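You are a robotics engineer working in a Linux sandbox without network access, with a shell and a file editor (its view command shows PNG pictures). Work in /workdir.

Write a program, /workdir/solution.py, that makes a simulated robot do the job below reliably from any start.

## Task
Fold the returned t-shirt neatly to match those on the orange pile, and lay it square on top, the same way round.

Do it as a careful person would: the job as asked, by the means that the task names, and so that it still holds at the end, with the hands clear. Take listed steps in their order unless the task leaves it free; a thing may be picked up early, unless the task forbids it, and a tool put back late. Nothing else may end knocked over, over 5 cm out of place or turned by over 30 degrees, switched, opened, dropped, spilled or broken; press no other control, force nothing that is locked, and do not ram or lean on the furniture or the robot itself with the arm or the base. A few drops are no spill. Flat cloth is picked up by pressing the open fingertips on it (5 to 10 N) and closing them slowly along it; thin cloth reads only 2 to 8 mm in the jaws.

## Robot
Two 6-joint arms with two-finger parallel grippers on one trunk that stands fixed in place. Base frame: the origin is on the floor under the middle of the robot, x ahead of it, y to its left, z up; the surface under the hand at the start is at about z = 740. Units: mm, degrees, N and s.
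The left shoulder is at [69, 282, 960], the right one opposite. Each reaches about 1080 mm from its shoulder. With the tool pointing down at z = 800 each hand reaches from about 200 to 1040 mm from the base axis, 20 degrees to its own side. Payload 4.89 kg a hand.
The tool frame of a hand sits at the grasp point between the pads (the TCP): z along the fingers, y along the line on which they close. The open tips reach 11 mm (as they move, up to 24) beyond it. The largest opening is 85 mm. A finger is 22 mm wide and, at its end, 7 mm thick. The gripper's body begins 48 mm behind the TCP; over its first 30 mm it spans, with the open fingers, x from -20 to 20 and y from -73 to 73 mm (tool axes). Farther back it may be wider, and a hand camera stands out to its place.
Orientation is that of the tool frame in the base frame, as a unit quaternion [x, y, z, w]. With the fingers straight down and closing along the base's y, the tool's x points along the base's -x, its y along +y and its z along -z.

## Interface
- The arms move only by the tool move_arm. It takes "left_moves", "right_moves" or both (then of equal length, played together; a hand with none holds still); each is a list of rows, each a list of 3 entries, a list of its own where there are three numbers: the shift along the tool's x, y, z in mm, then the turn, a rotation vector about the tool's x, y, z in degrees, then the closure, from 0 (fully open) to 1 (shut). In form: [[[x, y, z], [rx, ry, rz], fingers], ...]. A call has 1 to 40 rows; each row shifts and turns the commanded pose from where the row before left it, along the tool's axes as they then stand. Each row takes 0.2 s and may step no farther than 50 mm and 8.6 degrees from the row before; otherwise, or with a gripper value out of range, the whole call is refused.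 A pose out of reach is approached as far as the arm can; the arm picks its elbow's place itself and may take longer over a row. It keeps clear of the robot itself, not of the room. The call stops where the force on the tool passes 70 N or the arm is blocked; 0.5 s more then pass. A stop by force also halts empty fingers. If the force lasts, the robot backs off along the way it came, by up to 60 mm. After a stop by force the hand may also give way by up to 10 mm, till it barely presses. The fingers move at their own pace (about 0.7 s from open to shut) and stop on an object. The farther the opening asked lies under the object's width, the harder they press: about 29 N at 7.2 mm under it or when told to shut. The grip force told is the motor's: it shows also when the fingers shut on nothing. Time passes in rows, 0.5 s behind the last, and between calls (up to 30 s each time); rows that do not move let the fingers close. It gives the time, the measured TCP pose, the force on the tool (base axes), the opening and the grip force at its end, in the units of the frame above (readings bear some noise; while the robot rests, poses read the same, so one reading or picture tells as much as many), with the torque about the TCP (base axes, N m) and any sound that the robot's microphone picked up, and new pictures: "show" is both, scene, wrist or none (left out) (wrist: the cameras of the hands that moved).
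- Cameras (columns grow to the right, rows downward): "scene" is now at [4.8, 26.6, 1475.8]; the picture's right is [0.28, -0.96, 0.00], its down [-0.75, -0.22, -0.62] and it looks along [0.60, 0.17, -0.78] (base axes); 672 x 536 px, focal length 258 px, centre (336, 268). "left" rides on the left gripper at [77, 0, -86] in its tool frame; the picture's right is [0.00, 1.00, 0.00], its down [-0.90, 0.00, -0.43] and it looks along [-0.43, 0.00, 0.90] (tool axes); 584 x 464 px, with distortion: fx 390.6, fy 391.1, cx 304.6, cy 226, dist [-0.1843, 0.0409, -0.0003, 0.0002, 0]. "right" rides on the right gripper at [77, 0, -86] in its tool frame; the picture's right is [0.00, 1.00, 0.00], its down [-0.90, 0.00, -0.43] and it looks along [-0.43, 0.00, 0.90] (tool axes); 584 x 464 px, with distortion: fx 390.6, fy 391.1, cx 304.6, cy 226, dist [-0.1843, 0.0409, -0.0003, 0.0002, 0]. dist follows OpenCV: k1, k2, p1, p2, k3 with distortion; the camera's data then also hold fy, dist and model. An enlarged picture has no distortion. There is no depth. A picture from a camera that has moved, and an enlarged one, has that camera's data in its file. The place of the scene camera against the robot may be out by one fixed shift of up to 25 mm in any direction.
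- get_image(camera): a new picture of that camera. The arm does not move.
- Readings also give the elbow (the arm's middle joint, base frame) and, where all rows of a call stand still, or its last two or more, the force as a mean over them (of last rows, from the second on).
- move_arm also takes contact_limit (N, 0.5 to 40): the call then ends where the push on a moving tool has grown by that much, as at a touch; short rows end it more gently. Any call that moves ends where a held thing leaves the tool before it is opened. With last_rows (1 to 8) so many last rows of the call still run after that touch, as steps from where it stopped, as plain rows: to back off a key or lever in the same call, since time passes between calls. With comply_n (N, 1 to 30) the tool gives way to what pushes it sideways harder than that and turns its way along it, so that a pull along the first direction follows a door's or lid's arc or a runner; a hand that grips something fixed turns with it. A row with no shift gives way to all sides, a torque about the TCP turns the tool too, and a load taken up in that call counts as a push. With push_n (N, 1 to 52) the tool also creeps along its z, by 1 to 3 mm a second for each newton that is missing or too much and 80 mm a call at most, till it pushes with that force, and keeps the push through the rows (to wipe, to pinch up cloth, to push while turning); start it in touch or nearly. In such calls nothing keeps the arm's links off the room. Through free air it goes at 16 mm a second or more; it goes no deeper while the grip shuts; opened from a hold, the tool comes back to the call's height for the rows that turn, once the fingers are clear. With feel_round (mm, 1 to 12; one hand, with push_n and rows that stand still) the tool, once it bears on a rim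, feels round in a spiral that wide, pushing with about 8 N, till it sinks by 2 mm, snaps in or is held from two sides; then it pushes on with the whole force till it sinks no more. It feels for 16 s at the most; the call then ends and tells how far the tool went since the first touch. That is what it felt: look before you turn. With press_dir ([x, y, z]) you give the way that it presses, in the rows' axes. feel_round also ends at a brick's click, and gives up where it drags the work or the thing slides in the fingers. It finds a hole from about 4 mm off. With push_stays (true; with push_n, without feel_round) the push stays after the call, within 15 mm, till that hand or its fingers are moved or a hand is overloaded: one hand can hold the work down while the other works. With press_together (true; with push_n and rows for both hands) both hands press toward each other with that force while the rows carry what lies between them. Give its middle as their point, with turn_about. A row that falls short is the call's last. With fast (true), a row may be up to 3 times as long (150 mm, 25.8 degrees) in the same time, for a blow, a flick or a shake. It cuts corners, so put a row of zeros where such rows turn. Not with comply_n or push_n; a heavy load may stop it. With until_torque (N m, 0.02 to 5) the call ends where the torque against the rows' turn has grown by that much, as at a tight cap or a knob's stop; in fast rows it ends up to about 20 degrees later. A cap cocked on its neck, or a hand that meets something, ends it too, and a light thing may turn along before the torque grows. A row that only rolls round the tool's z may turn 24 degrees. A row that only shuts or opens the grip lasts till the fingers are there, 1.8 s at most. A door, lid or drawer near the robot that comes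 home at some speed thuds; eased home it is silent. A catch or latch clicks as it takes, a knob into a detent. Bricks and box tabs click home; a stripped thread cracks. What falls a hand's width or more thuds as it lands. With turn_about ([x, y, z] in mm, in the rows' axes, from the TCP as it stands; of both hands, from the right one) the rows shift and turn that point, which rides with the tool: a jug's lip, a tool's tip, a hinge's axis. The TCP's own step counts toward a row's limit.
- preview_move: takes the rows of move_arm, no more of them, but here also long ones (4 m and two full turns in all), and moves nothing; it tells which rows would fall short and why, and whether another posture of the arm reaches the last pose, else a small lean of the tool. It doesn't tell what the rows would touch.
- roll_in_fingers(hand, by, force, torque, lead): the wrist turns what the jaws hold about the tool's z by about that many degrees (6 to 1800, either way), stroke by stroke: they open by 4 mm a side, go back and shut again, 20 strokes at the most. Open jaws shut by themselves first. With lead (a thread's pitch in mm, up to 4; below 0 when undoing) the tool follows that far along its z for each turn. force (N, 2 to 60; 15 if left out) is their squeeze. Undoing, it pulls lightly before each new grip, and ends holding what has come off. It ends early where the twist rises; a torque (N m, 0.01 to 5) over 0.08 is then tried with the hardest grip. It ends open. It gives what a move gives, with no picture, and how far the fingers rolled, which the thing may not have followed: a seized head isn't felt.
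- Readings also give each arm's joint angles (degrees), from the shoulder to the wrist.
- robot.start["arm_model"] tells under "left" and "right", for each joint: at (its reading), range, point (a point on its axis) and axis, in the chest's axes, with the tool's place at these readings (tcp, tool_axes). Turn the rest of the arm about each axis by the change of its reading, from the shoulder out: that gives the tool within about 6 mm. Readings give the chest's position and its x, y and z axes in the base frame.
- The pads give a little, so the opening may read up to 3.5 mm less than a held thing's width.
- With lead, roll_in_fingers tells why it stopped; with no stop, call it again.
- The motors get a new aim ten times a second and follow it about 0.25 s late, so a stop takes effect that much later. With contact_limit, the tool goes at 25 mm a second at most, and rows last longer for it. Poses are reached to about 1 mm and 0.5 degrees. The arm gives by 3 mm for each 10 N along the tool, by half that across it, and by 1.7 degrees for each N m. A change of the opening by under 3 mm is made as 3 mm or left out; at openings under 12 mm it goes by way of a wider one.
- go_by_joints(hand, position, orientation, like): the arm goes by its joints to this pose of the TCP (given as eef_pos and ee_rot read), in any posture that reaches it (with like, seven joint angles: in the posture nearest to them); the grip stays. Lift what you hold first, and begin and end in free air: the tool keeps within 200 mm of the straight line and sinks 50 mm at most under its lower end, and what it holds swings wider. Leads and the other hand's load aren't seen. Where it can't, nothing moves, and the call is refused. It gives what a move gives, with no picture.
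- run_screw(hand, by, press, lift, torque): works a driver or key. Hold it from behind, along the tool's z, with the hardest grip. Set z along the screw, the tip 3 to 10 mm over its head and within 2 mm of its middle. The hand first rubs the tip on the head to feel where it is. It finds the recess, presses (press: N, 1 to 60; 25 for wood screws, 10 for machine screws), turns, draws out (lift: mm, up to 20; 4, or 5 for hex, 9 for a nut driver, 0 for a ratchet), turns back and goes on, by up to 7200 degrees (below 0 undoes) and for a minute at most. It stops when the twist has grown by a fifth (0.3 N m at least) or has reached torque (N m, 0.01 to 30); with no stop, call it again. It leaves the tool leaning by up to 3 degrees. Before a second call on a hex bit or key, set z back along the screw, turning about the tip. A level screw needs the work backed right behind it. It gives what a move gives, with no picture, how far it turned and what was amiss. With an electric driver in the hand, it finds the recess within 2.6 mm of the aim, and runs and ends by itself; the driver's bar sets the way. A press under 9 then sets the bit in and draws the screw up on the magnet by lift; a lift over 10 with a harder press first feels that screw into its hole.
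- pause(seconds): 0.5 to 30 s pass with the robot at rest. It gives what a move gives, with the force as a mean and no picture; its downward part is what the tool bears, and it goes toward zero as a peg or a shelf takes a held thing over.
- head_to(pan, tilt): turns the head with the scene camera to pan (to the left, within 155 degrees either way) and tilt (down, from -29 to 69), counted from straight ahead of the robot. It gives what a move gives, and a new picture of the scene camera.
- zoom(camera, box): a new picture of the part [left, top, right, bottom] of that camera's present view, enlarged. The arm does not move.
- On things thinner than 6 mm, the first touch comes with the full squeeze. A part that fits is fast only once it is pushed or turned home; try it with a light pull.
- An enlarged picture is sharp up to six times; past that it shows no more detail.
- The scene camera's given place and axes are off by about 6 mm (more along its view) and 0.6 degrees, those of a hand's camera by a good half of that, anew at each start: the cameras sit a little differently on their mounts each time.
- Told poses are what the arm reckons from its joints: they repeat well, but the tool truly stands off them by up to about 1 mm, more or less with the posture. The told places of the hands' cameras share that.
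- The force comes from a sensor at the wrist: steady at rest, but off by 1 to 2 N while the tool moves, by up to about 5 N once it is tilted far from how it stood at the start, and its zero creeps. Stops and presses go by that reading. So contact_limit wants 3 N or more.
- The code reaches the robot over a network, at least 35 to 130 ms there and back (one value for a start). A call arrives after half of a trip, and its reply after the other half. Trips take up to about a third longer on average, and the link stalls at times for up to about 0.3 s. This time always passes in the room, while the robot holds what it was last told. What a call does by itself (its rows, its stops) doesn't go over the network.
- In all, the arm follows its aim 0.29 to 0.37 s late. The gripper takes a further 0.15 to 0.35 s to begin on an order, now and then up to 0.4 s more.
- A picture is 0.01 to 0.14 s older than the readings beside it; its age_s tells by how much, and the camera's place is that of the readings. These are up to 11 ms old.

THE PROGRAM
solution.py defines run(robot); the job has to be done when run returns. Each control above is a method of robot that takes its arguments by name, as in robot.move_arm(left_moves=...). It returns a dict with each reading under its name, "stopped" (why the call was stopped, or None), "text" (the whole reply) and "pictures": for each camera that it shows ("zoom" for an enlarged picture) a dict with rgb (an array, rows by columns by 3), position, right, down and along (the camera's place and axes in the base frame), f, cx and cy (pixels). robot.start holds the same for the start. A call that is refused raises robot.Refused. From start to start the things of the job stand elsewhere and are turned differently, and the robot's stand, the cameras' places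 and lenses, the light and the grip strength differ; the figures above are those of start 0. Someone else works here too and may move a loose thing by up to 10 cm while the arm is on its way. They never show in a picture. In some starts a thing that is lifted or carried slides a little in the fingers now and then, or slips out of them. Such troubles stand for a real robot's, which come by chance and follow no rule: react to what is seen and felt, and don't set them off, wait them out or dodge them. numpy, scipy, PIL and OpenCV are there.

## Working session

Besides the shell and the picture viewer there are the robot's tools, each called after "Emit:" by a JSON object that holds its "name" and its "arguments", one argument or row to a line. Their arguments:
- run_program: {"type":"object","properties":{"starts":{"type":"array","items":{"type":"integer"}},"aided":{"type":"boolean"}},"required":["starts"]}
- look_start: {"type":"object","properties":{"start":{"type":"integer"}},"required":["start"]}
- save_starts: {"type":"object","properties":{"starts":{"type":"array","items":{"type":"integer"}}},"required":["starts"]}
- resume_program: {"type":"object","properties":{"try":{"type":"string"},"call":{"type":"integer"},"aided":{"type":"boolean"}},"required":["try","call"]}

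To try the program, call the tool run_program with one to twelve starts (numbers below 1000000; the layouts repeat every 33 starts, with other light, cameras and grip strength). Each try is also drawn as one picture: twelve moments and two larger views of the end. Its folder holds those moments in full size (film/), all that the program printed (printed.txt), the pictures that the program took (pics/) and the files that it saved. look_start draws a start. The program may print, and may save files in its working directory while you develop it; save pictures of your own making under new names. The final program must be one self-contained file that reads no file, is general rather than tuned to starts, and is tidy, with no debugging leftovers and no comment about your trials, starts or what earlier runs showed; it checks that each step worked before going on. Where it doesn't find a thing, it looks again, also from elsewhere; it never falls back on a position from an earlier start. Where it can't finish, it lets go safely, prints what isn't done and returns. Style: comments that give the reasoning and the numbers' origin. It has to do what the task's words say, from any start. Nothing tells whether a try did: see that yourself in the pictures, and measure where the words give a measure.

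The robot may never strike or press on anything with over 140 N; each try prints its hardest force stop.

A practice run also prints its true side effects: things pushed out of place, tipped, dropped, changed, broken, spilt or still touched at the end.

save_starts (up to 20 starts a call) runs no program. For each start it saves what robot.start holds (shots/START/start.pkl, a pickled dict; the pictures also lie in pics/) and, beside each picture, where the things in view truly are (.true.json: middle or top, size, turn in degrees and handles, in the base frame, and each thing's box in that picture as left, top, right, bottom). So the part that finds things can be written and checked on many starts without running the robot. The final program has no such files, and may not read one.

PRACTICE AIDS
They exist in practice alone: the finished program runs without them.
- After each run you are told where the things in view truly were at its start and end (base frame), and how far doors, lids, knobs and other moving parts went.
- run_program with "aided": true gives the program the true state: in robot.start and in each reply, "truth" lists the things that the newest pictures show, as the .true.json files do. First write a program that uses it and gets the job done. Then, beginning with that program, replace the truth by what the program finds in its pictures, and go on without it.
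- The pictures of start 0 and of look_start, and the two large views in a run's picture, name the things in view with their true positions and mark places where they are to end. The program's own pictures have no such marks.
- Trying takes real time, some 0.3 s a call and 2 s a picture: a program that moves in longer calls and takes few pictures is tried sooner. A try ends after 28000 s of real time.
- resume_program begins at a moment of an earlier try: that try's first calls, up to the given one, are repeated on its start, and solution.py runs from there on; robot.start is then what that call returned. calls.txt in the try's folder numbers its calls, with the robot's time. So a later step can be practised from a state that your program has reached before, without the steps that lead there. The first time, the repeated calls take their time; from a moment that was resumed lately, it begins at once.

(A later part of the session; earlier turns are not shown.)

```bash
cd /workdir; cat src/00_head.py src/10_arms.py src/20_vision.py
```

```text
"""Fold the returned t-shirt and lay it on the pile.

Units are mm, degrees and N. Places are (x, y) in the base frame; heights count from the table.
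"""
import re
from contextlib import suppress

import cv2
import numpy as np
from scipy import ndimage
from scipy.spatial.transform import Rotation

HANDS = ("left", "right")
SIDE = {"left": 1, "right": -1}
OTHER = {"left": "right", "right": "left"}
TABLE_Z = 740.0


class Setback(Exception):
    """A step did not work. The shirt is looked at afresh and taken up again."""


class GiveUp(Exception):
    """The job cannot be finished."""


def vec(*values):
    return np.array(values, float)


def norm(v):
    return float(np.linalg.norm(v))


def unit(v):
    return np.asarray(v, float) / max(norm(v), 1e-9)


def heading(v):
    return float(np.degrees(np.arctan2(v[1], v[0])))


def towards(angle):
    return vec(np.cos(np.radians(angle)), np.sin(np.radians(angle)))


def left_of(v):
    return vec(-v[1], v[0])


def wrap(angle):
    return (angle + 180) % 360 - 180


# ---------------------------------------------------------------- arms

TIP = 22.0  # nearly shut fingertips reach this far beyond the TCP
FINGERS_DOWN = Rotation.from_quat([0, 1, 0, 0])
TOUCHED = "as much as was asked"  # how move_arm words its reasons for a stop
SHIFTED = "left the tool"


def pose(place, height, yaw=0.0, lean=(0.0, 0.0)):
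    """Where the fingertips are and how the hand stands.

    At yaw 0 the jaws close along y and the camera is on the robot's side. The lean is the
    level direction in which the fingers point, as long as their angle from the vertical.
    """
    return vec(place[0], place[1], height, yaw, lean[0], lean[1])


def tool_frame(p):
    """TCP and tool rotation of a pose."""
    rotation = Rotation.from_rotvec([p[5], -p[4], 0], degrees=True)
    rotation = rotation * Rotation.from_euler("z", p[3], degrees=True) * FINGERS_DOWN
    return vec(p[0], p[1], TABLE_Z + p[2]) - rotation.apply([0, 0, TIP]), rotation


def wrist_of(hand, p):
    """The wrist, 242 behind the TCP, as seen from the shoulder, and the fingers' direction.

    These lengths and those in arm_plane are from robot.start["arm_model"].
    """
    tcp, rotation = tool_frame(p)
    fingers = rotation.apply([0, 0, 1])
    return tcp - 242 * fingers - vec(60, 420 * SIDE[hand], 960), fingers


def arm_plane(hand, p):
    """Heading of the arm's plane, and the reach that is left over at this pose.

    Upper arm and forearm are 817 long together; the wrist's offsets are 133.3 and 99.7.
    """
    wrist, fingers = wrist_of(hand, p)
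    angle = heading(wrist) + SIDE[hand] * np.degrees(np.arcsin(min(1.0, 133.3 / norm(wrist[:2]))))
    normal = np.append(-left_of(towards(angle)), 0)
    forearm_end = wrist - 99.7 * unit(np.cross(normal, fingers))
    return angle, 817 - norm(forearm_end - normal * (forearm_end @ normal))


def in_reach(hand, p):
    """Not too far, with a little to spare, and not so near that the arm meets its own shoulder."""
    return arm_plane(hand, p)[1] >= 10 and norm(wrist_of(hand, p)[0][:2]) >= 285


def leaned_into_reach(hand, p, most=80):
    """The pose with the least added lean, outward or inward, that the arm reaches."""
    if in_reach(hand, p):
        return p
    plane, spare = arm_plane(hand, p)
    way = towards(plane) if spare < 10 else -unit(wrist_of(hand, p)[0][:2])
    for angle in range(1, most + 1):
        leaned = p + pose((0, 0), 0, 0, angle * way)
        if in_reach(hand, leaned):
            return leaned
    raise Setback("a place is out of reach")


class Arms:
    """Moves the hands through absolute poses, which move_arm wants as relative rows."""

    def __init__(self, robot):
        self.robot = robot
        self.reading = robot.start
        self.opening = {hand: 85.0 for hand in HANDS}
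        self.holding = set()
        self.pose = {}  # as wished, before any lean that the reach adds
        self.aim = {}   # as last commanded
        for hand in HANDS:
            self.adopt(hand)

    def measured(self, hand):
        return (vec(*self.reading[hand + "_eef_pos"]),
                Rotation.from_quat(self.reading[hand + "_ee_rot"]))

    def adopt(self, hand):
        """Go on from where the hand really is, as the robot does after a move that fell short."""
        tcp, rotation = self.aim[hand] = self.measured(hand)
        fingers = rotation.apply([0, 0, 1])
        lean = unit(fingers[:2]) * np.degrees(np.arccos(np.clip(-fingers[2], -1, 1)))
        upright = Rotation.from_rotvec([-lean[1], lean[0], 0], degrees=True) * rotation
        tip = tcp + TIP * fingers
        self.pose[hand] = pose(tip, tip[2] - TABLE_Z, 0, lean)
        plane = arm_plane(hand, self.pose[hand])[0]
        self.pose[hand][3] = plane + wrap(heading(upright.apply([0, 1, 0])) - 90 - plane)

    def place(self, hand):
        return self.pose[hand][:2].copy()

    def at_height(self, hand, height):
        p = self.pose[hand].copy()
        p[2] = height
        return p

    def rows_along(self, paths, step):
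        """Cut the hands' paths into equally many frames, none too far from the one before."""
        frames = {hand: [] for hand in paths}
        begin = {hand: self.pose[hand] for hand in paths}
        for i in range(max(map(len, paths.values()))):
            end = {hand: path[min(i, len(path) - 1)] for hand, path in paths.items()}
            count, excess = 0, 1.0
            while excess >= 1:
                count = max(count + 1, int(count * excess))
                if count > 200:
                    raise Setback("the arm finds no smooth way")
                part, excess = {}, 0.0
                for hand in paths:
                    wishes = np.linspace(begin[hand], end[hand], count + 1)[1:]
                    part[hand] = [(p, *tool_frame(leaned_into_reach(hand, p))) for p in wishes]
                    tcp, rotation = frames[hand][-1][1:] if frames[hand] else self.aim[hand]
                    for _, next_tcp, next_rotation in part[hand]:
                        turn = np.degrees((rotation.inv() * next_rotation).magnitude())
                        excess = max(excess, norm(next_tcp - tcp) / step, turn / 8.4)
                        tcp, rotation = next_tcp, next_rotation
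            for hand in paths:
                frames[hand] += part[hand]
            begin = end
        return frames

    def move(self, paths, step=48, rest=0, opening=None, **options):
        """Play a pose, or a list of poses, for each hand named. Tells whether a touch ended it.

        step is the longest row in mm, so it sets the speed; rest adds rows that stand still.
        """
        paths = {hand: np.atleast_2d(path) for hand, path in paths.items()}
        if opening is not None:
            self.opening.update(dict.fromkeys(paths, opening))
            self.holding -= set(paths)
        for _ in range(12):
            frames = {hand: rows + rows[-1:] * rest
                      for hand, rows in self.rows_along(paths, step).items()}
            stop, done = self.play({hand: rows[:40] for hand, rows in frames.items()}, options)
            for hand in sorted(self.holding):
                if not self.has_cloth(hand):
                    self.holding.discard(hand)
                    raise Setback(f"the {hand} hand lost the cloth")
            if TOUCHED in stop:
                return True
            # Cloth that only shifts in the jaws also ends a call; then the move goes on.
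            if stop and SHIFTED not in stop:
                raise Setback(f"a move was cut short: {stop}")
            paths = {hand: [wish for wish, _, _ in rows[done:]] for hand, rows in frames.items()}
            if not any(paths.values()):
                return False
        raise Setback("a move does not come to its end")

    def play(self, frames, options):
        """One call of move_arm. Returns why it stopped, if it did, and how many rows it finished."""
        begin = {hand: (self.pose[hand], self.aim[hand][0]) for hand in frames}
        moves = {}
        for hand in frames:
            rows = moves[hand + "_moves"] = []
            for self.pose[hand], tcp, rotation in frames[hand]:
                last_tcp, back = self.aim[hand][0], self.aim[hand][1].inv()
                rows.append([back.apply(tcp - last_tcp).tolist(),
                             (back * rotation).as_rotvec(degrees=True).tolist(),
                             1 - self.opening[hand] / 85])
                self.aim[hand] = tcp, rotation
        try:
            self.reading = self.robot.move_arm(**moves, **options)
            stop = self.reading["stopped"] or ""
        except self.robot.Refused as refusal:
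            stop = f"it was refused ({refusal})"
        log_call(self, frames, stop)  #DBG
        for hand in frames:
            tcp, rotation = self.measured(hand)
            miss = norm(tcp - self.aim[hand][0])
            if TOUCHED in stop:
                # Moves to a touch are straight, and the robot's aim stays on their line.
                line = self.aim[hand][0] - begin[hand][1]
                part = (tcp - begin[hand][1]) @ line / max(line @ line, 1e-9)
                self.pose[hand] = begin[hand][0] + part * (self.pose[hand] - begin[hand][0])
                self.aim[hand] = tool_frame(leaned_into_reach(hand, self.pose[hand]))
            elif stop or miss > 8 or (rotation.inv() * self.aim[hand][1]).magnitude() > 0.06:
                self.adopt(hand)
                if miss > 20 and not stop:
                    stop = "a hand fell short of its aim"
        row = re.search(r"in row (\d+)", stop)
        return stop, int(row[1]) - 1 if row else len(rows)

    def has_cloth(self, hand):
        """Shut jaws read about 0 when empty, and 2 to 8 mm with cloth between them."""
        return self.reading[hand + "_opening"] > 0.9


# ---------------------------------------------------------------- seeing

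CELL = 2.0  # side of a cell of the plan, which covers all that the arms reach
PLAN_ORIGIN = vec(150, -1200)
PLAN = PLAN_ORIGIN + CELL * np.moveaxis(np.indices((550, 1200)), 0, -1)


def cell_of(places):
    return np.rint((np.asarray(places) - PLAN_ORIGIN) / CELL).astype(int)


def value_at(grid, places):
    cells = np.clip(cell_of(places), 0, np.array(grid.shape[:2]) - 1)
    return grid[cells[..., 0], cells[..., 1]]


def polygon_mask(corners):
    mask = np.zeros(PLAN.shape[:2], np.uint8)
    cv2.fillPoly(mask, [cell_of(corners)[:, ::-1].astype(np.int32)], 1)
    return mask > 0


def grown(mask, by):
    """The mask widened by so many mm all round, or narrowed if negative."""
    size = 2 * int(round(abs(by) / CELL)) + 1
    disc = cv2.getStructuringElement(cv2.MORPH_ELLIPSE, (size, size))
    return (cv2.dilate if by > 0 else cv2.erode)(mask.astype(np.uint8), disc) > 0


def area(mask):
    return float(mask.sum()) * CELL ** 2


def blobs(mask, least_area):
    """The connected parts of a mask, largest first."""
    labels, _ = ndimage.label(mask)
    sizes = np.bincount(labels.ravel())[1:] * CELL ** 2
    return [labels == i + 1 for i in np.argsort(-sizes) if sizes[i] >= least_area]


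def to_pixels(picture, x, y):
    """Pixel coordinates of the rays (x, y, 1) in the camera's axes."""
    if picture.get("dist") is not None:
        r2 = np.minimum(x * x + y * y, 2.0)
        stretch = 1 + picture["dist"][0] * r2 + picture["dist"][1] * r2 * r2
        x, y = x * stretch, y * stretch
    return picture["cx"] + picture["f"] * x, picture["cy"] + picture.get("fy", picture["f"]) * y


def unhidden_pixels(picture):
    """Which pixels show the room: a hand's camera also sees its own two fingers."""
    clear = np.ones(picture["rgb"].shape[:2], np.uint8)
    clear[:3] = clear[-3:] = clear[:, :3] = clear[:, -3:] = 0
    if "opening" in picture:
        inner = picture["opening"] / 2 - 3
        end = 27 - 13 * (picture["opening"] / 85) ** 2
        # Corners of a finger and of its linkage in the tool frame, with a little margin.
        parts = ([(x, y, z) for x in (-13, 13) for y, z in
                  ((inner, end), (inner + 13, end), (inner + 20, -35), (inner, -35))],
                 [(x, y, z) for x in (-19, 19) for y, z in
                  ((inner + 3, -30), (inner + 36, -30), (76, -60), (inner - 9, -60))])
        for part in parts:
            for side in (1, -1):
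                x, y, z = (np.array(part) * (1, side, 1) - (77, 0, -86)).T
                depth = 0.90 * z - 0.43 * x
                u, v = to_pixels(picture, y / depth, (-0.90 * x - 0.43 * z) / depth)
                cv2.fillConvexPoly(clear, cv2.convexHull(np.c_[u, v].astype(np.int32)), 0)
    return clear


def sample(picture, points):
    """The colours that a picture shows at these points in space, and where it shows them."""
    rays = (points - picture["position"]).astype(np.float32)
    depth = np.maximum(rays @ np.float32(picture["along"]), 1)
    u, v = to_pixels(picture, rays @ np.float32(picture["right"]) / depth,
                     rays @ np.float32(picture["down"]) / depth)
    u, v = u.astype(np.float32), v.astype(np.float32)
    smooth = cv2.GaussianBlur(picture["rgb"].astype(np.float32), (0, 0), 0.8)
    seen = cv2.remap(unhidden_pixels(picture), u, v, cv2.INTER_NEAREST) > 0
    return cv2.remap(smooth, u, v, cv2.INTER_LINEAR), seen & (depth > 1)


def redness(rgb):
    """About 0.24 on the orange cloth and under 0.05 on the table, the floor and the print."""
    return (rgb[..., 0] - rgb[..., 1]) / (rgb.sum(-1) + 15)


ORANGE = 0.10


class View:
    """Pictures laid out as one plan, true for things at the given height."""

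    def __init__(self, pictures, height=3.0):
        self.pictures = pictures
        points = np.dstack([PLAN, np.full(PLAN.shape[:2], TABLE_Z + height)])
        total = np.zeros(PLAN.shape[:2], np.float32)
        self.rgb = np.zeros(points.shape, np.float32)
        for picture in pictures:
            rgb, seen = sample(picture, points)
            # The steepest view errs least over thick cloth; dark grey is the other gripper.
            rays = points - picture["position"]
            weight = seen * (rays[..., 2] ** 2 / (rays ** 2).sum(-1)) ** 6
            weight[(rgb.max(-1) < 70) & (np.ptp(rgb, axis=-1) < 12)] *= 1e-3
            self.rgb += rgb * weight[..., None]
            total += weight
        self.seen = total > 0
        self.rgb[self.seen] /= total[self.seen, None]
        self.orange = grown(grown(redness(self.rgb) > ORANGE, -2), 2)
        self.cloth = ndimage.binary_fill_holes(self.orange)


def blueness(rgb):
    """Even all over the table, shadows included, and some 0.08 lower on the floor."""
    return (rgb[..., 2] - rgb[..., 0]) / (rgb.sum(-1) + 15)


class Box:
    """The rectangle that cloth fills, with its axis from the foot end to the collar end.

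    The axis is refined from a first guess along the two sides, up to straight mm from the foot.
    """

    def __init__(self, mask, axis, straight=np.inf):
        points = PLAN[mask]
        self.axis = axis
        for _ in range(4):
            along, across = points @ self.axis, points @ left_of(self.axis)
            foot, head = np.percentile(along, (0.15, 99.85))
            # The ends, with their round corners, are left out.
            stations = np.linspace(foot + 25, min(head - 45, foot + straight), 12)
            slices = [across[abs(along - station) < 5] for station in stations]
            if min(map(len, slices)) == 0:
                raise Setback("the cloth has no even outline")
            sides = np.array([(cut.min(), cut.max()) for cut in slices])
            self.foot = self.axis * foot + left_of(self.axis) * sides.mean()
            slope = np.polyfit(stations, sides.mean(1), 1)[0]
            self.axis = unit(self.axis + slope * left_of(self.axis))
        self.length = head - foot + CELL
        self.width = float(np.mean(sides[:, 1] - sides[:, 0])) + CELL
        self.centre = self.point(0, self.length / 2)
        self.fill = area(mask) / (self.length * self.width)

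    def point(self, across, up):
        """The place so far to the left of the axis and up from the foot."""
        return self.foot + across * left_of(self.axis) + up * self.axis

    def local(self, places):
        """The reverse of point."""
        return (places - self.foot) @ left_of(self.axis), (places - self.foot) @ self.axis

    def corners(self):
        return np.array([self.point(side * self.width / 2, end * self.length)
                         for side, end in ((1, 1), (-1, 1), (-1, 0), (1, 0))])

    def overhang(self, mask):
        """How far the cloth of a mask sticks out over the rectangle."""
        across, up = self.local(PLAN[mask])
        return max(abs(across).max() - self.width / 2, -up.min(), up.max() - self.length)
```

```bash
cd /workdir; cat src/30_shirt.py src/40_job.py
```

```text
# ---------------------------------------------------------------- the shirt

# The shirt as measured lying flat; heights up the shirt count from the hem.
SHIRT_LENGTH = 428.0
SHIRT_WIDTH = 315.0
ARMPITS = 250.0
PRINT_AREA = 4900.0
MARGIN = 5.0  # seen from above, the pile's rounded edges make it look this much too small


def extreme(cloth, near, direction, radius):
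    """The end of the cloth in a direction, within a radius of a place."""
    points = PLAN[cloth]
    points = points[np.linalg.norm(points - near, axis=1) < radius]
    if len(points) < 20:
        raise Setback("no cloth where an end of the shirt should be")
    reach = points @ direction
    return points[reach > reach.max() - 4].mean(0)


def edge(cloth, through, direction, lane):
    """The end of the cloth in a direction, within a lane so wide through a place."""
    return extreme(cloth & (abs((PLAN - through) @ left_of(direction)) < lane / 2),
                   through, direction, 130)


def print_on(view, cloth):
    """The print is the only part of the shirt that is not orange."""
    return cloth & ~view.orange


def shows_print(view, cloth):
    return area(print_on(view, cloth)) > PRINT_AREA / 3


class Hem:
    """The end of an outline that is most like the hem: square, and as wide as the shirt.

    up points from it to the collar. Only ends that face the robot within 40 degrees are tried,
    since the two hands must stand side by side to take one.
    """
    BAND = 150.0

    def __init__(self, cloth):
        points = PLAN[cloth]
        self.squareness = -np.inf
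        for angle in range(-40, 41):
            up = towards(angle)
            along, across = points @ up, points @ left_of(up)
            foot = np.percentile(along, 0.5)
            band = across[along < foot + self.BAND]
            low, high = np.percentile(band, (0.5, 99.5))
            squareness = len(band) * CELL ** 2 / (self.BAND * max(high - low, 200))
            squareness -= max(abs(high - low - SHIRT_WIDTH) - 15, 0) / 400
            if squareness > self.squareness:
                self.squareness, self.up = squareness, up
                self.corners = sorted((foot * up + side * left_of(up) for side in (low, high)),
                                      key=lambda corner: -corner[1])
        self.lies_free = self.squareness > 0.92


class Body(Box):
    """The shirt lying at full length, open or with its sides folded in."""

    def __init__(self, cloth, up):
        super().__init__(cloth, up, straight=ARMPITS - 35)
        # The shoulders slope by 30 degrees, so within 15 of the axis a neck point is the end.
        top = self.point(0, self.length)
        self.neck = np.array([extreme(cloth, top, towards(heading(self.axis) + turn), 150)
                              for turn in (15, -15)])

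    def check(self, width, slack, name):
        """Tucks and pleats show as a wrong size, or as a neck that is narrow or askew."""
        across, up = self.local(self.neck)
        log(name, "L %.0f W %.0f (%.0f) dir %.1f fill %.2f" % (self.length, self.width, width, heading(self.axis), self.fill), "neck", across.round(), up.round(), "foot", self.foot.round())  #DBG
        if (abs(self.length - SHIRT_LENGTH) > 20 or abs(self.width - width) > slack
                or not 80 < np.ptp(across) < 140 or np.ptp(up) > 25):
            raise Setback(f"{name} does not lie true")


class Stack(Box):
    """Folded cloth that lies face up: the pile, the returned shirt, or the one on the other."""

    def __init__(self, view, cloth, height):
        self.view, self.cloth, self.height = view, cloth, height
        printed = print_on(view, cloth)
        self.print_area, self.print_at = area(printed), PLAN[printed].mean(0)
        # The print is on the chest, in the half away from the collar.
        collar_side = PLAN[cloth].mean(0) - self.print_at
        angle = cv2.minAreaRect(PLAN[cloth].astype(np.float32))[2]
        super().__init__(cloth, max((towards(angle + turn) for turn in (0, 90, 180, 270)),
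                                    key=lambda axis: axis @ collar_side))
        self.is_square = self.fill > 0.87

    def flaw(self, pile):
        """In what this is not folded like the shirts on the pile, if in anything.

        The limits are some 5 mm inside those of the task, for the error of the measurement.
        """
        if max(abs(self.length - pile.length - MARGIN), abs(self.width - pile.width - MARGIN)) > 19:
            return "is not the size of the others"
        if not self.is_square or self.overhang(self.cloth) > 13:
            return "is not square"
        # The print rides with the collar, and a pleat across the chest hides part of it.
        if abs(self.local(self.print_at)[0] - pile.local(pile.print_at)[0]) > 22:
            return "has its collar off the middle"
        if self.print_area < 0.86 * PRINT_AREA:
            return "is not smooth"
        return None

# ---------------------------------------------------------------- hands on cloth

JAWS = 46.0  # opening for a pinch: about 25 mm of cloth under the jaws gives a firm hold
DRAW = 125.0  # a sleeve is tucked in by up to 60 mm, and unrolls when drawn twice as far


def pinch_pose(hand, place, closing, usual_yaw=0.0, usual_lean=0.0):
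    """The hand on the table with its jaws closing along a direction.

    Both fingertips should touch, so it leans about the closing line, by 30 degrees at most,
    which keeps the camera off the table. Any other way it leans only a little, and only if it must.
    """
    plane = arm_plane(hand, pose(place, 0))[0]
    yaws = [heading(closing) + turn for turn in (-270, -90, 90, 270)]
    # The wrist rolls by 175 degrees either way from the arm's plane.
    yaw = min((y for y in yaws if abs(y - plane) < 150), key=lambda y: abs(y - usual_yaw))
    poses = [pose(place, 0, yaw, angle * left_of(closing))
             for angle in sorted(range(-30, 31, 2), key=lambda angle: abs(angle - usual_lean))]
    for p in poses:
        if in_reach(hand, p):
            return p
    return leaned_into_reach(hand, max(poses, key=lambda p: arm_plane(hand, p)[1]), most=12)


def raised(p, by):
    return p + (0, 0, by, 0, 0, 0)


def shifted(p, by):
    return p + (by[0], by[1], 0, 0, 0, 0)


class Workplace:
    """The table, the pile and the free room beside it, and the ways to look and to pinch there."""

    def __init__(self, robot):
        self.robot = robot
        self.arms = Arms(robot)
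        self.table_colour = {}
        # Till the table has been surveyed, the hands stand aside from straight ahead.
        self.front, self.middle = 390.0, 0.0

    # Looking

    def picture(self, hand):
        picture = dict(self.robot.get_image(camera=hand)["pictures"][hand])
        picture["opening"] = self.arms.reading[hand + "_opening"]
        return picture

    def look(self, centre, hands=HANDS, height=3.0):
        """With the cameras outward, each hand sees 740 by 370 mm on its side of the centre."""
        self.arms.move({hand: pose(centre + (0, 190 * SIDE[hand]), 400, -90 * SIDE[hand])
                        for hand in hands}, opening=85.0)
        return View([self.picture(hand) for hand in hands], height)

    def look_down(self, hand, place):
        """A picture from straight above a place; leaning 13 degrees centres the unhidden view."""
        camera_side = vec(0, SIDE[hand])
        self.arms.move({hand: pose(place - 42 * camera_side, 370, -90 * SIDE[hand], 13 * camera_side),
                        OTHER[hand]: self.stand_aside(OTHER[hand])}, opening=85.0)
        return self.picture(hand)

    def shirt_in(self, view, needed=True):
        """The cloth in a view that is not the pile."""
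        free = grown(grown(view.cloth & self.over_table & ~self.pile_room, -4), 4)
        found = blobs(free, 8000)
        if not found and needed:
            raise Setback("the shirt is not in view")
        return view.cloth & grown(found[0], 10) if found else None

    def find_shirt(self, near):
        """A view of the shirt and its mask, which is None if the shirt lies on the pile."""
        view = self.look(np.clip(near, (520, self.middle - 200), (760, self.middle + 200)), height=8)
        free_end = vec(self.centre[0], self.ends[OTHER[self.carrier]] + 150 * SIDE[self.carrier])
        for spot in (self.pile.centre + 130 * self.pile.axis, (self.pile.centre + self.centre) / 2,
                     free_end, None):
            cloth = self.shirt_in(view, needed=False)
            if cloth is not None:
                return view, cloth
            if spot is not None:
                view = View([self.look_down(self.nearer_hand(spot), spot)], 8)
        stack = self.look_at_stack(self.pile.centre, self.pile.height)
        if stack and stack.height < self.pile.height + 12:
            raise Setback("the shirt is nowhere on the table")
        return View([self.picture(self.carrier)], self.pile.height), None

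    def nearer_hand(self, place):
        return "left" if place[1] > self.middle else "right"

    def find_roughly(self):
        """Where the head camera sees the orange thing nearest to the robot's middle."""
        picture = self.robot.get_image(camera="scene")["pictures"]["scene"]
        for pan in (0, 40, -40, None):
            places = [PLAN[blob].mean(0) for blob in blobs(View([picture], 25).cloth, 12000)]
            if places:
                return min(places, key=lambda place: abs(place[1]))
            if pan is not None:
                picture = self.robot.head_to(pan=pan, tilt=48)["pictures"]["scene"]
        raise GiveUp("no shirt is in view")

    def table_in(self, hand, picture):
        """What a picture shows at all, and what of it is the table or lies on it."""
        view = View([picture], 0)
        rgb = cv2.GaussianBlur(view.rgb, (0, 0), 1.0)
        around_cloth = grown(view.cloth, 50) & ~grown(view.cloth, 20) & view.seen
        if hand not in self.table_colour and around_cloth.any():
            self.table_colour[hand] = np.median(rgb[around_cloth], axis=0)
        # The floor is less blue than the table, and the robot's own base is much darker.
        colour = self.table_colour.get(hand, np.full(3, np.inf))
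        table = (rgb.sum(-1) > 0.62 * colour.sum()) & (blueness(rgb) > blueness(colour) - 0.04)
        return view.seen, view.seen & (table | grown(view.cloth, 15))

    def survey(self):
        """Find the table's edges and the pile, and choose the place to work at."""
        heap = self.find_roughly()
        pictures = self.look(np.clip(heap, (520, -250), (760, 250))).pictures
        seen, table = np.any([self.table_in(*pair) for pair in zip(HANDS, pictures)], axis=0)
        for hand in (*HANDS * 4, None):
            top = PLAN[max(blobs(grown(grown(table, -16), 16), 1e4), key=area, default=table)]
            (self.near, right), (self.far, left) = np.percentile(top, (0.2, 99.8), axis=0)
            self.ends = {"left": left, "right": right}
            if hand is None:
                break
            # Each hand follows the table to its end, and stays well inside what is known of it.
            side, middle = SIDE[hand], min(self.near + 380, 760)
            beyond = [(x, self.ends[hand] + 25 * side) for x in np.arange(-250, 251, 10) + middle]
            if value_at(seen & ~table, beyond).sum() < 10:
                self.arms.move({hand: pose((middle, self.ends[hand] - 130 * side), 400, 0,
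                                           (-8, 14 * side))})
                pictures.append(self.picture(hand))
                more_seen, more_table = self.table_in(hand, pictures[-1])
                seen, table = seen | more_seen, table | more_table
        self.over_table = polygon_mask([(self.near - 60, left + 60), (self.far + 60, left + 60),
                                        (self.far + 60, right - 60), (self.near - 60, right - 60)])

        things = [PLAN[thing].mean(0)
                  for thing in blobs(View(pictures, 30).cloth & self.over_table, 8000)[:2]]
        log_survey(self, pictures, table)  #DBG
        if len(things) < 2:
            raise Setback("the pile and the returned shirt were not both found")
        things.sort(key=lambda thing: norm(thing - heap))
        self.front = max(self.near, 390.0)  # nearer than this the arms are cramped
        for heap, pile in (things, things[::-1]):
            self.carrier = "left" if pile[1] > heap[1] else "right"
            if self.measure_pile(pile):
                self.choose_work_place()
                return heap
        raise Setback("no pile of folded shirts was found")

    def choose_work_place(self):
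        """Both arms reach best straight ahead.

        The spread shirt needs 265 mm to either side, and on one of them room to be drawn aside.
        """
        room = dict(self.ends)
        room[self.carrier] = min(self.pile.corners()[:, 1] * SIDE[self.carrier]) * SIDE[self.carrier]
        self.room = room["right"] + 20, room["left"] - 20
        middles = {side: float(np.clip(0, self.room[0] + 265 + DRAW * (side == "right"),
                                       self.room[1] - 265 - DRAW * (side == "left")))
                   for side in (OTHER[self.carrier], self.carrier)}
        self.roomy_side = min(middles, key=lambda side: abs(middles[side]))
        self.middle = middles[self.roomy_side]
        self.centre = vec(min(self.front + 250, 760), self.middle)
        log("room", np.round(self.room), "middle", round(self.middle), self.roomy_side)  #DBG
        self.robot.head_to(pan=heading(self.centre), tilt=42)  #DBG

    def look_at_stack(self, place, height):
        """Measure the folded cloth about a place, or return None if it shows no print.

        Its height, first guessed, comes from the print's shift between two pictures.
        """
        for _ in range(2):
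            pictures = [self.look_down(self.carrier, place + (shift, 0)) for shift in (-70, 70)]
            prints = []
            for picture in pictures:
                view = View([picture], height)
                cloth = self.blob_at(view.cloth, place)
                if not shows_print(view, cloth):
                    break
                prints.append(PLAN[print_on(view, cloth)].mean(0))
            else:
                baseline = pictures[1]["position"][:2] - pictures[0]["position"][:2]
                parallax = (prints[0] - prints[1]) @ unit(baseline)
                drop = pictures[0]["position"][2] - TABLE_Z - height
                height += drop * parallax / (norm(baseline) + parallax)
            # The outline is that of the rounded edges, somewhat under the print.
            view = View(pictures, height - 6)
            cloth = self.blob_at(view.cloth, place)
            off_centre, place = norm(PLAN[cloth].mean(0) - place), PLAN[cloth].mean(0)
            if off_centre < 30:
                break
        return Stack(view, cloth, height) if len(prints) == 2 and shows_print(view, cloth) else None

    def measure_pile(self, place):
        """Measure the pile, if there is one about this place: a rectangle with a print on it."""
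        stack = self.look_at_stack(place, 40)
        if not (stack and stack.is_square):
            return False
        self.pile = stack
        self.pile_room = grown(polygon_mask(stack.corners()), 22)
        log_pile(self, stack.view)  #DBG
        return True

    @staticmethod
    def blob_at(mask, place):
        found = blobs(mask, 10000)
        if not found:
            raise Setback("the cloth is not in view")
        return min(found, key=lambda blob: norm(PLAN[blob].mean(0) - place))

    # Pinching

    def pinch(self, grips, view, thickness=12.0):
        """Pinch the cloth; grips give each hand's pose and the direction into the cloth.

        The fingertips press on it and shut. A hand that comes up empty tries farther in.
        """
        arms = self.arms
        if len(grips) == 2 and norm(grips["left"][0][:2] - grips["right"][0][:2]) < 135:
            raise Setback("there is no room for both hands")
        arms.move({hand: raised(p, thickness + 60) for hand, (p, _) in grips.items()}, opening=JAWS)
        self.check_unmoved(view, grips)
        for farther in (0, 8, 16):
            spots = {hand: shifted(p, farther * inward) for hand, (p, inward) in grips.items()
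                     if hand not in arms.holding}
            arms.move({hand: raised(p, thickness + 4) for hand, p in spots.items()}, opening=JAWS)
            for hand, p in spots.items():
                if not arms.move({hand: raised(p, -8)}, step=5, contact_limit=5):
                    raise Setback("the fingers met no table")
            # The touch leaves about 3 N; 1 mm more makes the 5 to 10 N that rucks the cloth up.
            arms.move({hand: raised(arms.pose[hand], -1) for hand in spots}, rest=4, opening=0.0)
            arms.holding |= {hand for hand in spots if arms.has_cloth(hand)}
            if arms.holding >= set(grips):
                return
            arms.move({hand: raised(arms.pose[hand], 15) for hand in spots
                       if hand not in arms.holding})
        raise Setback("the cloth could not be pinched")

    def check_unmoved(self, view, grips):
        """Someone may have moved the cloth while the hands were on their way."""
        hand = next(iter(grips))
        now = View([self.picture(hand)], 6)
        around = np.linalg.norm(PLAN - grips[hand][0][:2], axis=-1) < 90
        around &= now.seen & view.seen
        gone = around & grown(view.orange, -25) & ~now.cloth
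        come = around & now.orange & ~grown(view.cloth, 40)
        log_moved(self, area(gone), area(come), area(around))  #DBG
        if area(gone) + area(come) > 900:
            raise Setback("the shirt has been moved")

    def release(self, hands):
        """Open, and draw the fingers back along their own line so that they drag nothing."""
        arms = self.arms
        arms.move({hand: arms.pose[hand] for hand in hands}, rest=1, opening=36.0)
        arms.move({hand: arms.pose[hand] - np.append(
            tool_frame(arms.pose[hand])[1].apply([0, 0, 80]), (0, 0, 0)) for hand in hands}, step=30)

    def stand_aside(self, hand):
        return pose((self.front + 130, self.middle + 430 * SIDE[hand]), 330, -90 * SIDE[hand])

    def put_down(self):
        """Lay whatever is held on the table and free both hands, whatever state they are in."""
        arms = self.arms
        held = [hand for hand in sorted(arms.holding) if arms.has_cloth(hand)]
        arms.holding.clear()
        self.withdraw([hand for hand in HANDS if hand not in held])
        if held:
            apart = 120 * (len(held) - 1)
            spots = {hand: self.centre + (0, apart * SIDE[hand]) for hand in held}
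            with suppress(Setback):
                arms.move({hand: [arms.at_height(hand, max(arms.pose[hand][2], 300)),
                                  pose(spot, 300), pose(spot + (60, 0), 70)]
                           for hand, spot in spots.items()})
            self.withdraw(held)

    def withdraw(self, hands):
        """Open the hands and lift them aside. One may be in the other's way, so each tries twice."""
        arms = self.arms
        waiting = list(hands)
        for hand in waiting * 2:
            if hand in waiting:
                with suppress(Setback):
                    arms.move({hand: arms.pose[hand]}, rest=1, opening=85.0)
                    arms.move({hand: [arms.at_height(hand, max(arms.pose[hand][2], 180)),
                                      self.stand_aside(hand)]})
                    waiting.remove(hand)
        for hand in waiting:
            tcp, rotation = tool_frame(self.stand_aside(hand))
            try:
                arms.reading = self.robot.go_by_joints(hand=hand, position=tcp.tolist(),
                                                       orientation=rotation.as_quat().tolist())
            except self.robot.Refused:
                raise GiveUp(f"the {hand} arm is stuck") from None
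            arms.adopt(hand)
```

```bash
cd /workdir; cat src/50_spread.py src/60_fold.py
```

```text
# ---------------------------------------------------------------- spreading the shirt out

class Spreading:
    """From a heap to a shirt flat on its face.

    The lowest point of a hanging shirt is a cuff or a hem corner, so taking it by that point
    twice gives two opposite ends. Stretched between them and dragged onto the table it lies
    smooth, doubled once, with both cuffs free. The same by the cuffs frees the hem corners,
    and by the hem corners it hangs open and can be laid flat.
    """

    def __init__(self, place):
        self.place = place
        self.arms = place.arms
        self.random = np.random.default_rng(0)

    def take_anywhere(self, view, cloth):
        """Pinch an outlying part of the heap; chance picks among them so that retries differ."""
        place = self.place
        middle = PLAN[cloth].mean(0)
        rim = PLAN[grown(cloth, -14) & ~grown(cloth, -18) & ~grown(place.pile_room, 40)]
        rim = rim[(rim[:, 0] > place.near + 35) & (rim[:, 1] > place.ends["right"] + 35)
                  & (rim[:, 1] < place.ends["left"] - 35)]
        merit = np.linalg.norm(rim - middle, axis=1) + self.random.uniform(0, 25, len(rim))
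        for spot in rim[np.argsort(-merit)][:400:10]:
            hand, inward = place.nearer_hand(spot), unit(middle - spot)
            try:
                p = pinch_pose(hand, spot, inward)
            except Setback:
                continue
            log_view(place, view, "heap", [spot])  #DBG
            self.arms.move({OTHER[hand]: place.stand_aside(OTHER[hand])})
            place.pinch({hand: (p, inward)}, view, thickness=70)
            return hand
        raise Setback("no part of the shirt can be reached")

    def take_from_pile(self, view):
        """Pinch the shirt in its middle and lift it straight up, so that it drags nothing along."""
        place, hand, pile = self.place, self.place.carrier, self.place.pile
        spot = pile.centre + self.random.uniform(-25, 25, 2)
        place.pinch({hand: (pinch_pose(hand, spot, pile.axis, -90 * SIDE[hand]), pile.axis)},
                    view, thickness=pile.height + 70)
        self.arms.move({hand: self.arms.at_height(hand, 450)})
        return hand

    def trail(self, hand):
        """Let the shirt hang from one hand, then lay it out as a rope with its lowest point last.

        Returns the view, that point and the direction from it into the cloth.
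        """
        place, arms, side = self.place, self.arms, SIDE[hand]
        start = vec(place.front + 120, place.middle - 170 * side)
        end = vec(start[0] + 270, np.clip(place.middle + 290 * side, *place.room) - 20 * side)
        # No two points of the shirt are over 500 mm apart, so from 535 mm it hangs free.
        arms.move({hand: [arms.at_height(hand, max(arms.pose[hand][2], 140)), pose(start, 535)],
                   OTHER[hand]: place.stand_aside(OTHER[hand])}, rest=2)
        arms.move({hand: pose(end, 90)}, step=40)
        view = place.look(place.centre - (60, 0), [OTHER[hand]], height=6)
        cloth = place.shirt_in(view)
        tail = extreme(cloth, start, unit(start - end), 450)
        points = PLAN[cloth]
        inward = unit(points[np.linalg.norm(points - tail, axis=1) < 60].mean(0) - tail)
        log_view(place, view, "tail", [tail, tail + 30 * inward, end])  #DBG
        return view, tail, inward

    def take_opposite_ends(self, holder):
        place, arms = self.place, self.arms
        for least in (440, 432, 432, 420, 380):
            view, tail, inward = self.trail(holder)
            # Opposite ends are 520 mm apart, of which some 60 go into the rise to the hand.
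            opposite = norm(tail - arms.place(holder)) > least
            log("tail gap", least, round(norm(tail - arms.place(holder))))  #DBG
            if not opposite:
                arms.move({holder: arms.at_height(holder, 40)})
                place.release([holder])
                arms.move({holder: place.stand_aside(holder)})
            holder = OTHER[holder]
            place.pinch({holder: (pinch_pose(holder, tail + 8 * inward, inward), inward)},
                        view, thickness=30)
            if opposite:
                return
        raise Setback("no two opposite ends were found")

    def pair(self, x, span, height, turn=0):
        """Both hands side by side; turned by 90 their jaws close along x, cameras outward."""
        return {hand: pose((x, self.place.middle + span / 2 * SIDE[hand]), height,
                           -turn * SIDE[hand]) for hand in HANDS}

    def carry(self, stations, span, turn=0, **options):
        """Take both hands through a list of (x, height)."""
        pairs = [self.pair(x, span, height, turn) for x, height in stations]
        self.arms.move({hand: [pair[hand] for pair in pairs] for hand in HANDS}, **options)

    def lift_and_stretch(self, x, height, slack, longest, turn=0):
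        """Lift with both hands and draw them apart till the cloth is taut. Returns the span."""
        arms = self.arms
        slack = np.clip(norm(arms.place("left") - arms.place("right")) - 15, 230, slack)
        arms.move({hand: [arms.at_height(hand, 110), p]
                   for hand, p in self.pair(x, slack, height, turn).items()}, rest=1)
        arms.move(self.pair(x, longest, height, turn), step=5, contact_limit=3)
        span = norm(arms.place("left") - arms.place("right"))
        log("span", round(span))  #DBG
        log_state(self.place, "stretched")  #DBG
        return span

    def lay_doubled(self):
        """Lay the shirt down by the two far-apart points held. Returns where they came to lie."""
        x = self.place.front + 20
        # Held by opposite ends it hangs 300 mm deep; dragged on the table, it is drawn smooth.
        span = self.lift_and_stretch(x, 335, 390, 510)
        self.carry([(x + 330, 55), (x + 390, 10)], span - 20, step=40)
        ends = {hand: self.arms.place(hand) for hand in HANDS}
        self.place.release(HANDS)
        return ends

    def take_cuffs(self, view, cloth, ends):
        """Doubled from a cuff to a hem corner, the other cuff sticks out behind that corner."""
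        points, line = PLAN[cloth], (ends["left"] + ends["right"]) / 2
        behind = {hand: unit((-1, 0.5 * SIDE[hand])) for hand in HANDS}
        free = max(HANDS, key=lambda hand: ((points - line) @ behind[hand]).max())
        held = OTHER[free]
        cuffs = {free: extreme(cloth, line, behind[free], 450),
                 held: extreme(cloth, ends[held], vec(0, SIDE[held]), 70)}
        if norm(cuffs["left"] - cuffs["right"]) < 280:
            raise Setback("the cuffs were not found")
        grips = {}
        for hand, cuff in cuffs.items():
            inward = unit(points[np.linalg.norm(points - cuff, axis=1) < 60].mean(0) - cuff)
            grips[hand] = pinch_pose(hand, cuff + 10 * inward, inward), inward
        log_view(self.place, view, "cuffs", [p[:2] for p, _ in grips.values()])  #DBG
        self.place.pinch(grips, view, thickness=25)

    @staticmethod
    def hem_grip(hand, cloth, hem, corner):
        """A pinch across the hem's edge, just inside its left or right corner."""
        guess = hem.corners[HANDS.index(corner)]
        inward = -SIDE[corner] * left_of(hem.up)
        # The fingers need the edge where they come down, which a tucked corner changes.
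        side = extreme(cloth, guess + 35 * hem.up + 10 * inward, -inward, 32)
        spot = edge(cloth, side + 15 * inward, -hem.up, 18) + 5 * hem.up
        return pinch_pose(hand, spot, hem.up, -90 * SIDE[hand]), hem.up

    def free_hem(self, holder):
        """From one hand's hold anywhere to a lay with the hem free."""
        place = self.place
        self.take_opposite_ends(holder)
        for turn in range(2):
            ends = self.lay_doubled()
            view = place.look(place.centre)
            cloth = place.shirt_in(view)
            hem = Hem(cloth)
            log("squareness %.2f" % hem.squareness)  #DBG
            if hem.lies_free:
                return view, cloth, hem
            if turn == 0:
                self.take_cuffs(view, cloth, ends)
        log_view(place, view, "nohem", [])  #DBG
        raise Setback("the hem corners did not come free")

    def lay_by_hem(self, view, cloth, hem):
        """Hang the shirt by its hem corners and draw it onto the table, the hem toward the robot."""
        place = self.place
        grips = {hand: self.hem_grip(hand, cloth, hem, hand) for hand in HANDS}
        log_view(place, view, "hem", [p[:2] for p, _ in grips.values()])  #DBG
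        place.pinch(grips, view, thickness=15)
        top = SHIRT_LENGTH + 15
        span = self.lift_and_stretch(place.front + 130, top, 265, 320, turn=90) - 12
        end = place.front + 55
        # Some 50 mm of sliding draws the collar end straight; the arms reach to x = 1050 up there.
        start = min(end + top + 50, 1050)
        self.carry([(start, top)], span, 90, rest=1)
        self.carry([(end + 70, 55), (end, 10)], span, 90, step=40)
        place.release(HANDS)
        view = place.look(place.centre)
        cloth = place.shirt_in(view)
        log_view(place, view, "flat", [])  #DBG
        return view, cloth

    def spread(self, near, trust_hem):
        """Returns the view and the mask of the shirt lying open on its face."""
        place = self.place
        view, cloth = place.find_shirt(near)
        if cloth is None:
            view, cloth, hem = self.free_hem(self.take_from_pile(view))
        else:
            hem = Hem(cloth)
            if not (trust_hem and hem.lies_free):
                view, cloth, hem = self.free_hem(self.take_anywhere(view, cloth))
        view, cloth = self.lay_by_hem(view, cloth, hem)
        if shows_print(view, cloth):
            # Each hand keeps to one side of the shirt all through, so the hands change sides
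            # if one begins anew with the other's corner.
            hand = "right" if place.middle < 0 else "left"
            self.arms.move({OTHER[hand]: place.stand_aside(OTHER[hand])})
            place.pinch({hand: self.hem_grip(hand, cloth, Hem(cloth), OTHER[hand])}, view)
            view, cloth = self.lay_by_hem(*self.free_hem(hand))
        if shows_print(view, cloth):
            raise Setback("the shirt lies on its back")
        return view, cloth


# ---------------------------------------------------------------- folding

class Folding:
    """Folds the shirt that lies on its face: both sides in, then the upper half over the lower."""

    def __init__(self, place):
        self.place = place
        self.arms = place.arms

    def turn_over(self, ends, rise, lean, height):
        """Carry the held edge over to the end places and let it go there.

        The arc is only rise times as high as a half circle, so that the cloth rolls over without
        pulling at what lies. The fingers end pointing back, so that the edge falls out flat.
        """
        paths = {}
        for hand, end in ends.items():
            start = self.arms.pose[hand]
            chord = end - start[:2]
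            paths[hand] = [start + pose(chord * (1 - np.cos(np.pi * t)) / 2,
                                        (height - start[2]) * t
                                        + rise * norm(chord) / 2 * np.sin(np.pi * t),
                                        0, -unit(chord) * lean * t)
                           for t in np.linspace(0, 1, 11)[1:]]
        self.arms.move(paths, step=36)
        self.place.release(HANDS)

    def look(self, up):
        view = self.place.look(self.place.centre, height=10)
        log_view(self.place, view, "body", [])  #DBG
        log_state(self.place, "body")  #DBG
        cloth = self.place.shirt_in(view)
        return view, cloth, Body(cloth, up)

    def take_side(self, side, view, cloth, body, ends_of):
        """Pinch one side by its hem corner and its sleeve. Returns where each hand is to go."""
        outward = SIDE[side] * left_of(body.axis)
        hem = edge(cloth, body.point(SIDE[side] * (body.width / 2 - 35), 0), -body.axis, 20)
        corner = edge(cloth, hem + 18 * body.axis, outward, 16)
        sleeve = edge(cloth, corner + 305 * body.axis + 45 * outward, outward, 110)
        spots = np.array([corner - 6 * outward, sleeve - 8 * outward])
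        ends = ends_of(spots)
        # The sleeve is the farther of the two; it goes to the arm that has more reach to spare.
        far = max(HANDS, key=lambda hand: 40 * (hand == side) + min(
            arm_plane(hand, pose(spots[1], 0))[1],
            arm_plane(hand, pose(ends[1], 0, 0, 15 * outward))[1]))
        hands = OTHER[far], far
        log("side", side, "far", far, np.round(spots).tolist(), np.round(ends).tolist())  #DBG
        self.place.pinch({hand: (pinch_pose(hand, spot, outward), -outward)
                          for hand, spot in zip(hands, spots)}, view)
        return dict(zip(hands, ends))

    def draw_aside(self, side, view, cloth, body):
        """Drag the shirt to one side: a sleeve tucked under the other side stays and unrolls."""
        pull = DRAW * SIDE[side] * left_of(body.axis)
        ends = self.take_side(side, view, cloth, body, lambda spots: spots + pull)
        # Far out to a side, a wrist that leans farther still would meet the other arm.
        cramped = max(abs(end[1]) for end in ends.values()) > 420
        self.turn_over(ends, rise=0.1, lean=20 if cramped else 35, height=12)

    def fold_side(self, side, view, cloth, body, hem_middle):
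        """Fold one side in, along a line parallel to that from mid-hem to mid-neck."""
        outward = SIDE[side] * left_of(unit(body.neck.mean(0) - hem_middle))
        # The fold comes to lie inside the mirror line, by half of what its roll takes up.
        line = (self.place.pile.width + MARGIN) / 2 + 17
        ends = self.take_side(side, view, cloth, body, lambda spots: spots - 2 * np.outer(
            (spots - hem_middle) @ outward - line, outward))
        self.turn_over(ends, rise=0.6, lean=35, height=16)

    def fold_over(self, view, cloth, strip):
        """Fold the upper half onto the lower one, which brings the chest and the collar on top.

        Returns about where the middle of the packet then lies.
        """
        place, arms = self.place, self.arms
        length = place.pile.length + MARGIN
        neck_across, neck_up = strip.local(strip.neck)
        skew = (neck_up[0] - neck_up[1]) / (neck_across[0] - neck_across[1])
        # The roll takes up 18 mm of the upper half's length.
        fold = neck_up.mean() - length - 18
        # Leaning back at the end, the hands need room before the trunk.
        pull = np.clip(490 - strip.foot[0], 20, 70)
        grips, pulls, ends = {}, {}, {}
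        for hand in HANDS:
            across = max(strip.width / 2 - 16, 69) * SIDE[hand]
            shoulder = edge(cloth, strip.point(across, strip.length), strip.axis, 18)
            up = strip.local(shoulder)[1] - 10
            # So close together, the hands lean apart to leave room for their wrists.
            grips[hand] = pinch_pose(hand, strip.point(across, up), strip.axis,
                                     -90 * SIDE[hand], -12 * SIDE[hand]), -strip.axis
            # Drawing the shoulder that lags a little farther squares a strip that lies askew.
            lag = -skew * across
            pulls[hand] = (pull + lag) * strip.axis
            # The roll and the cloth gathered in the jaws take up 44 mm of the mirrored length.
            ends[hand] = strip.point(across + 3 * SIDE[hand], pull + 2 * fold - (up + lag) + 44)
        place.pinch(grips, view, thickness=25)
        arms.move({hand: raised(shifted(arms.pose[hand], pulls[hand]), 12) for hand in HANDS},
                  step=25)
        self.turn_over(ends, rise=0.75, lean=40, height=26)
        return strip.point(0, pull + fold - length / 2)

    def fold(self, view, cloth):
        """Returns the packet, which lies face up with its fold away from the robot."""
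        place = self.place
        width = place.pile.width + MARGIN
        body = Body(cloth, Hem(cloth).up)
        body.check(SHIRT_WIDTH, 15, "the open shirt")
        # Sleeves that are tucked in would make a lump; spread out, they end 245 from the middle.
        across = body.local(PLAN[cloth])[0]
        log("tips", across.max().round(), across.min().round())  #DBG
        if min(across.max(), -across.min()) < 215:
            for side in (place.roomy_side, OTHER[place.roomy_side]):
                self.draw_aside(side, view, cloth, body)
                view, cloth, body = self.look(body.axis)
                body.check(SHIRT_WIDTH, 18, "the open shirt")
                across = body.local(PLAN[cloth])[0]; log("tips", across.max().round(), across.min().round())  #DBG

        half = body.width / 2
        self.fold_side("left", view, cloth, body, body.foot)
        view, cloth, body = self.look(body.axis)
        body.check(half + width / 2, 25, "the first fold")

        self.fold_side("right", view, cloth, body, body.point(half - body.width / 2, 0))
        view, cloth, strip = self.look(body.axis)
        strip.check(width, 20, "the second fold")

        packet = place.look_at_stack(self.fold_over(view, cloth, strip), 25)
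        log_packet(place, packet, "packet")  #DBG
        flaw = packet.flaw(place.pile) if packet else "does not show its chest"
        if flaw and DEV.get("lenient") and packet: log("FLAW", flaw); flaw = None  #DBG
        if flaw:
            raise Setback(f"the folded shirt {flaw}")
        return packet
```

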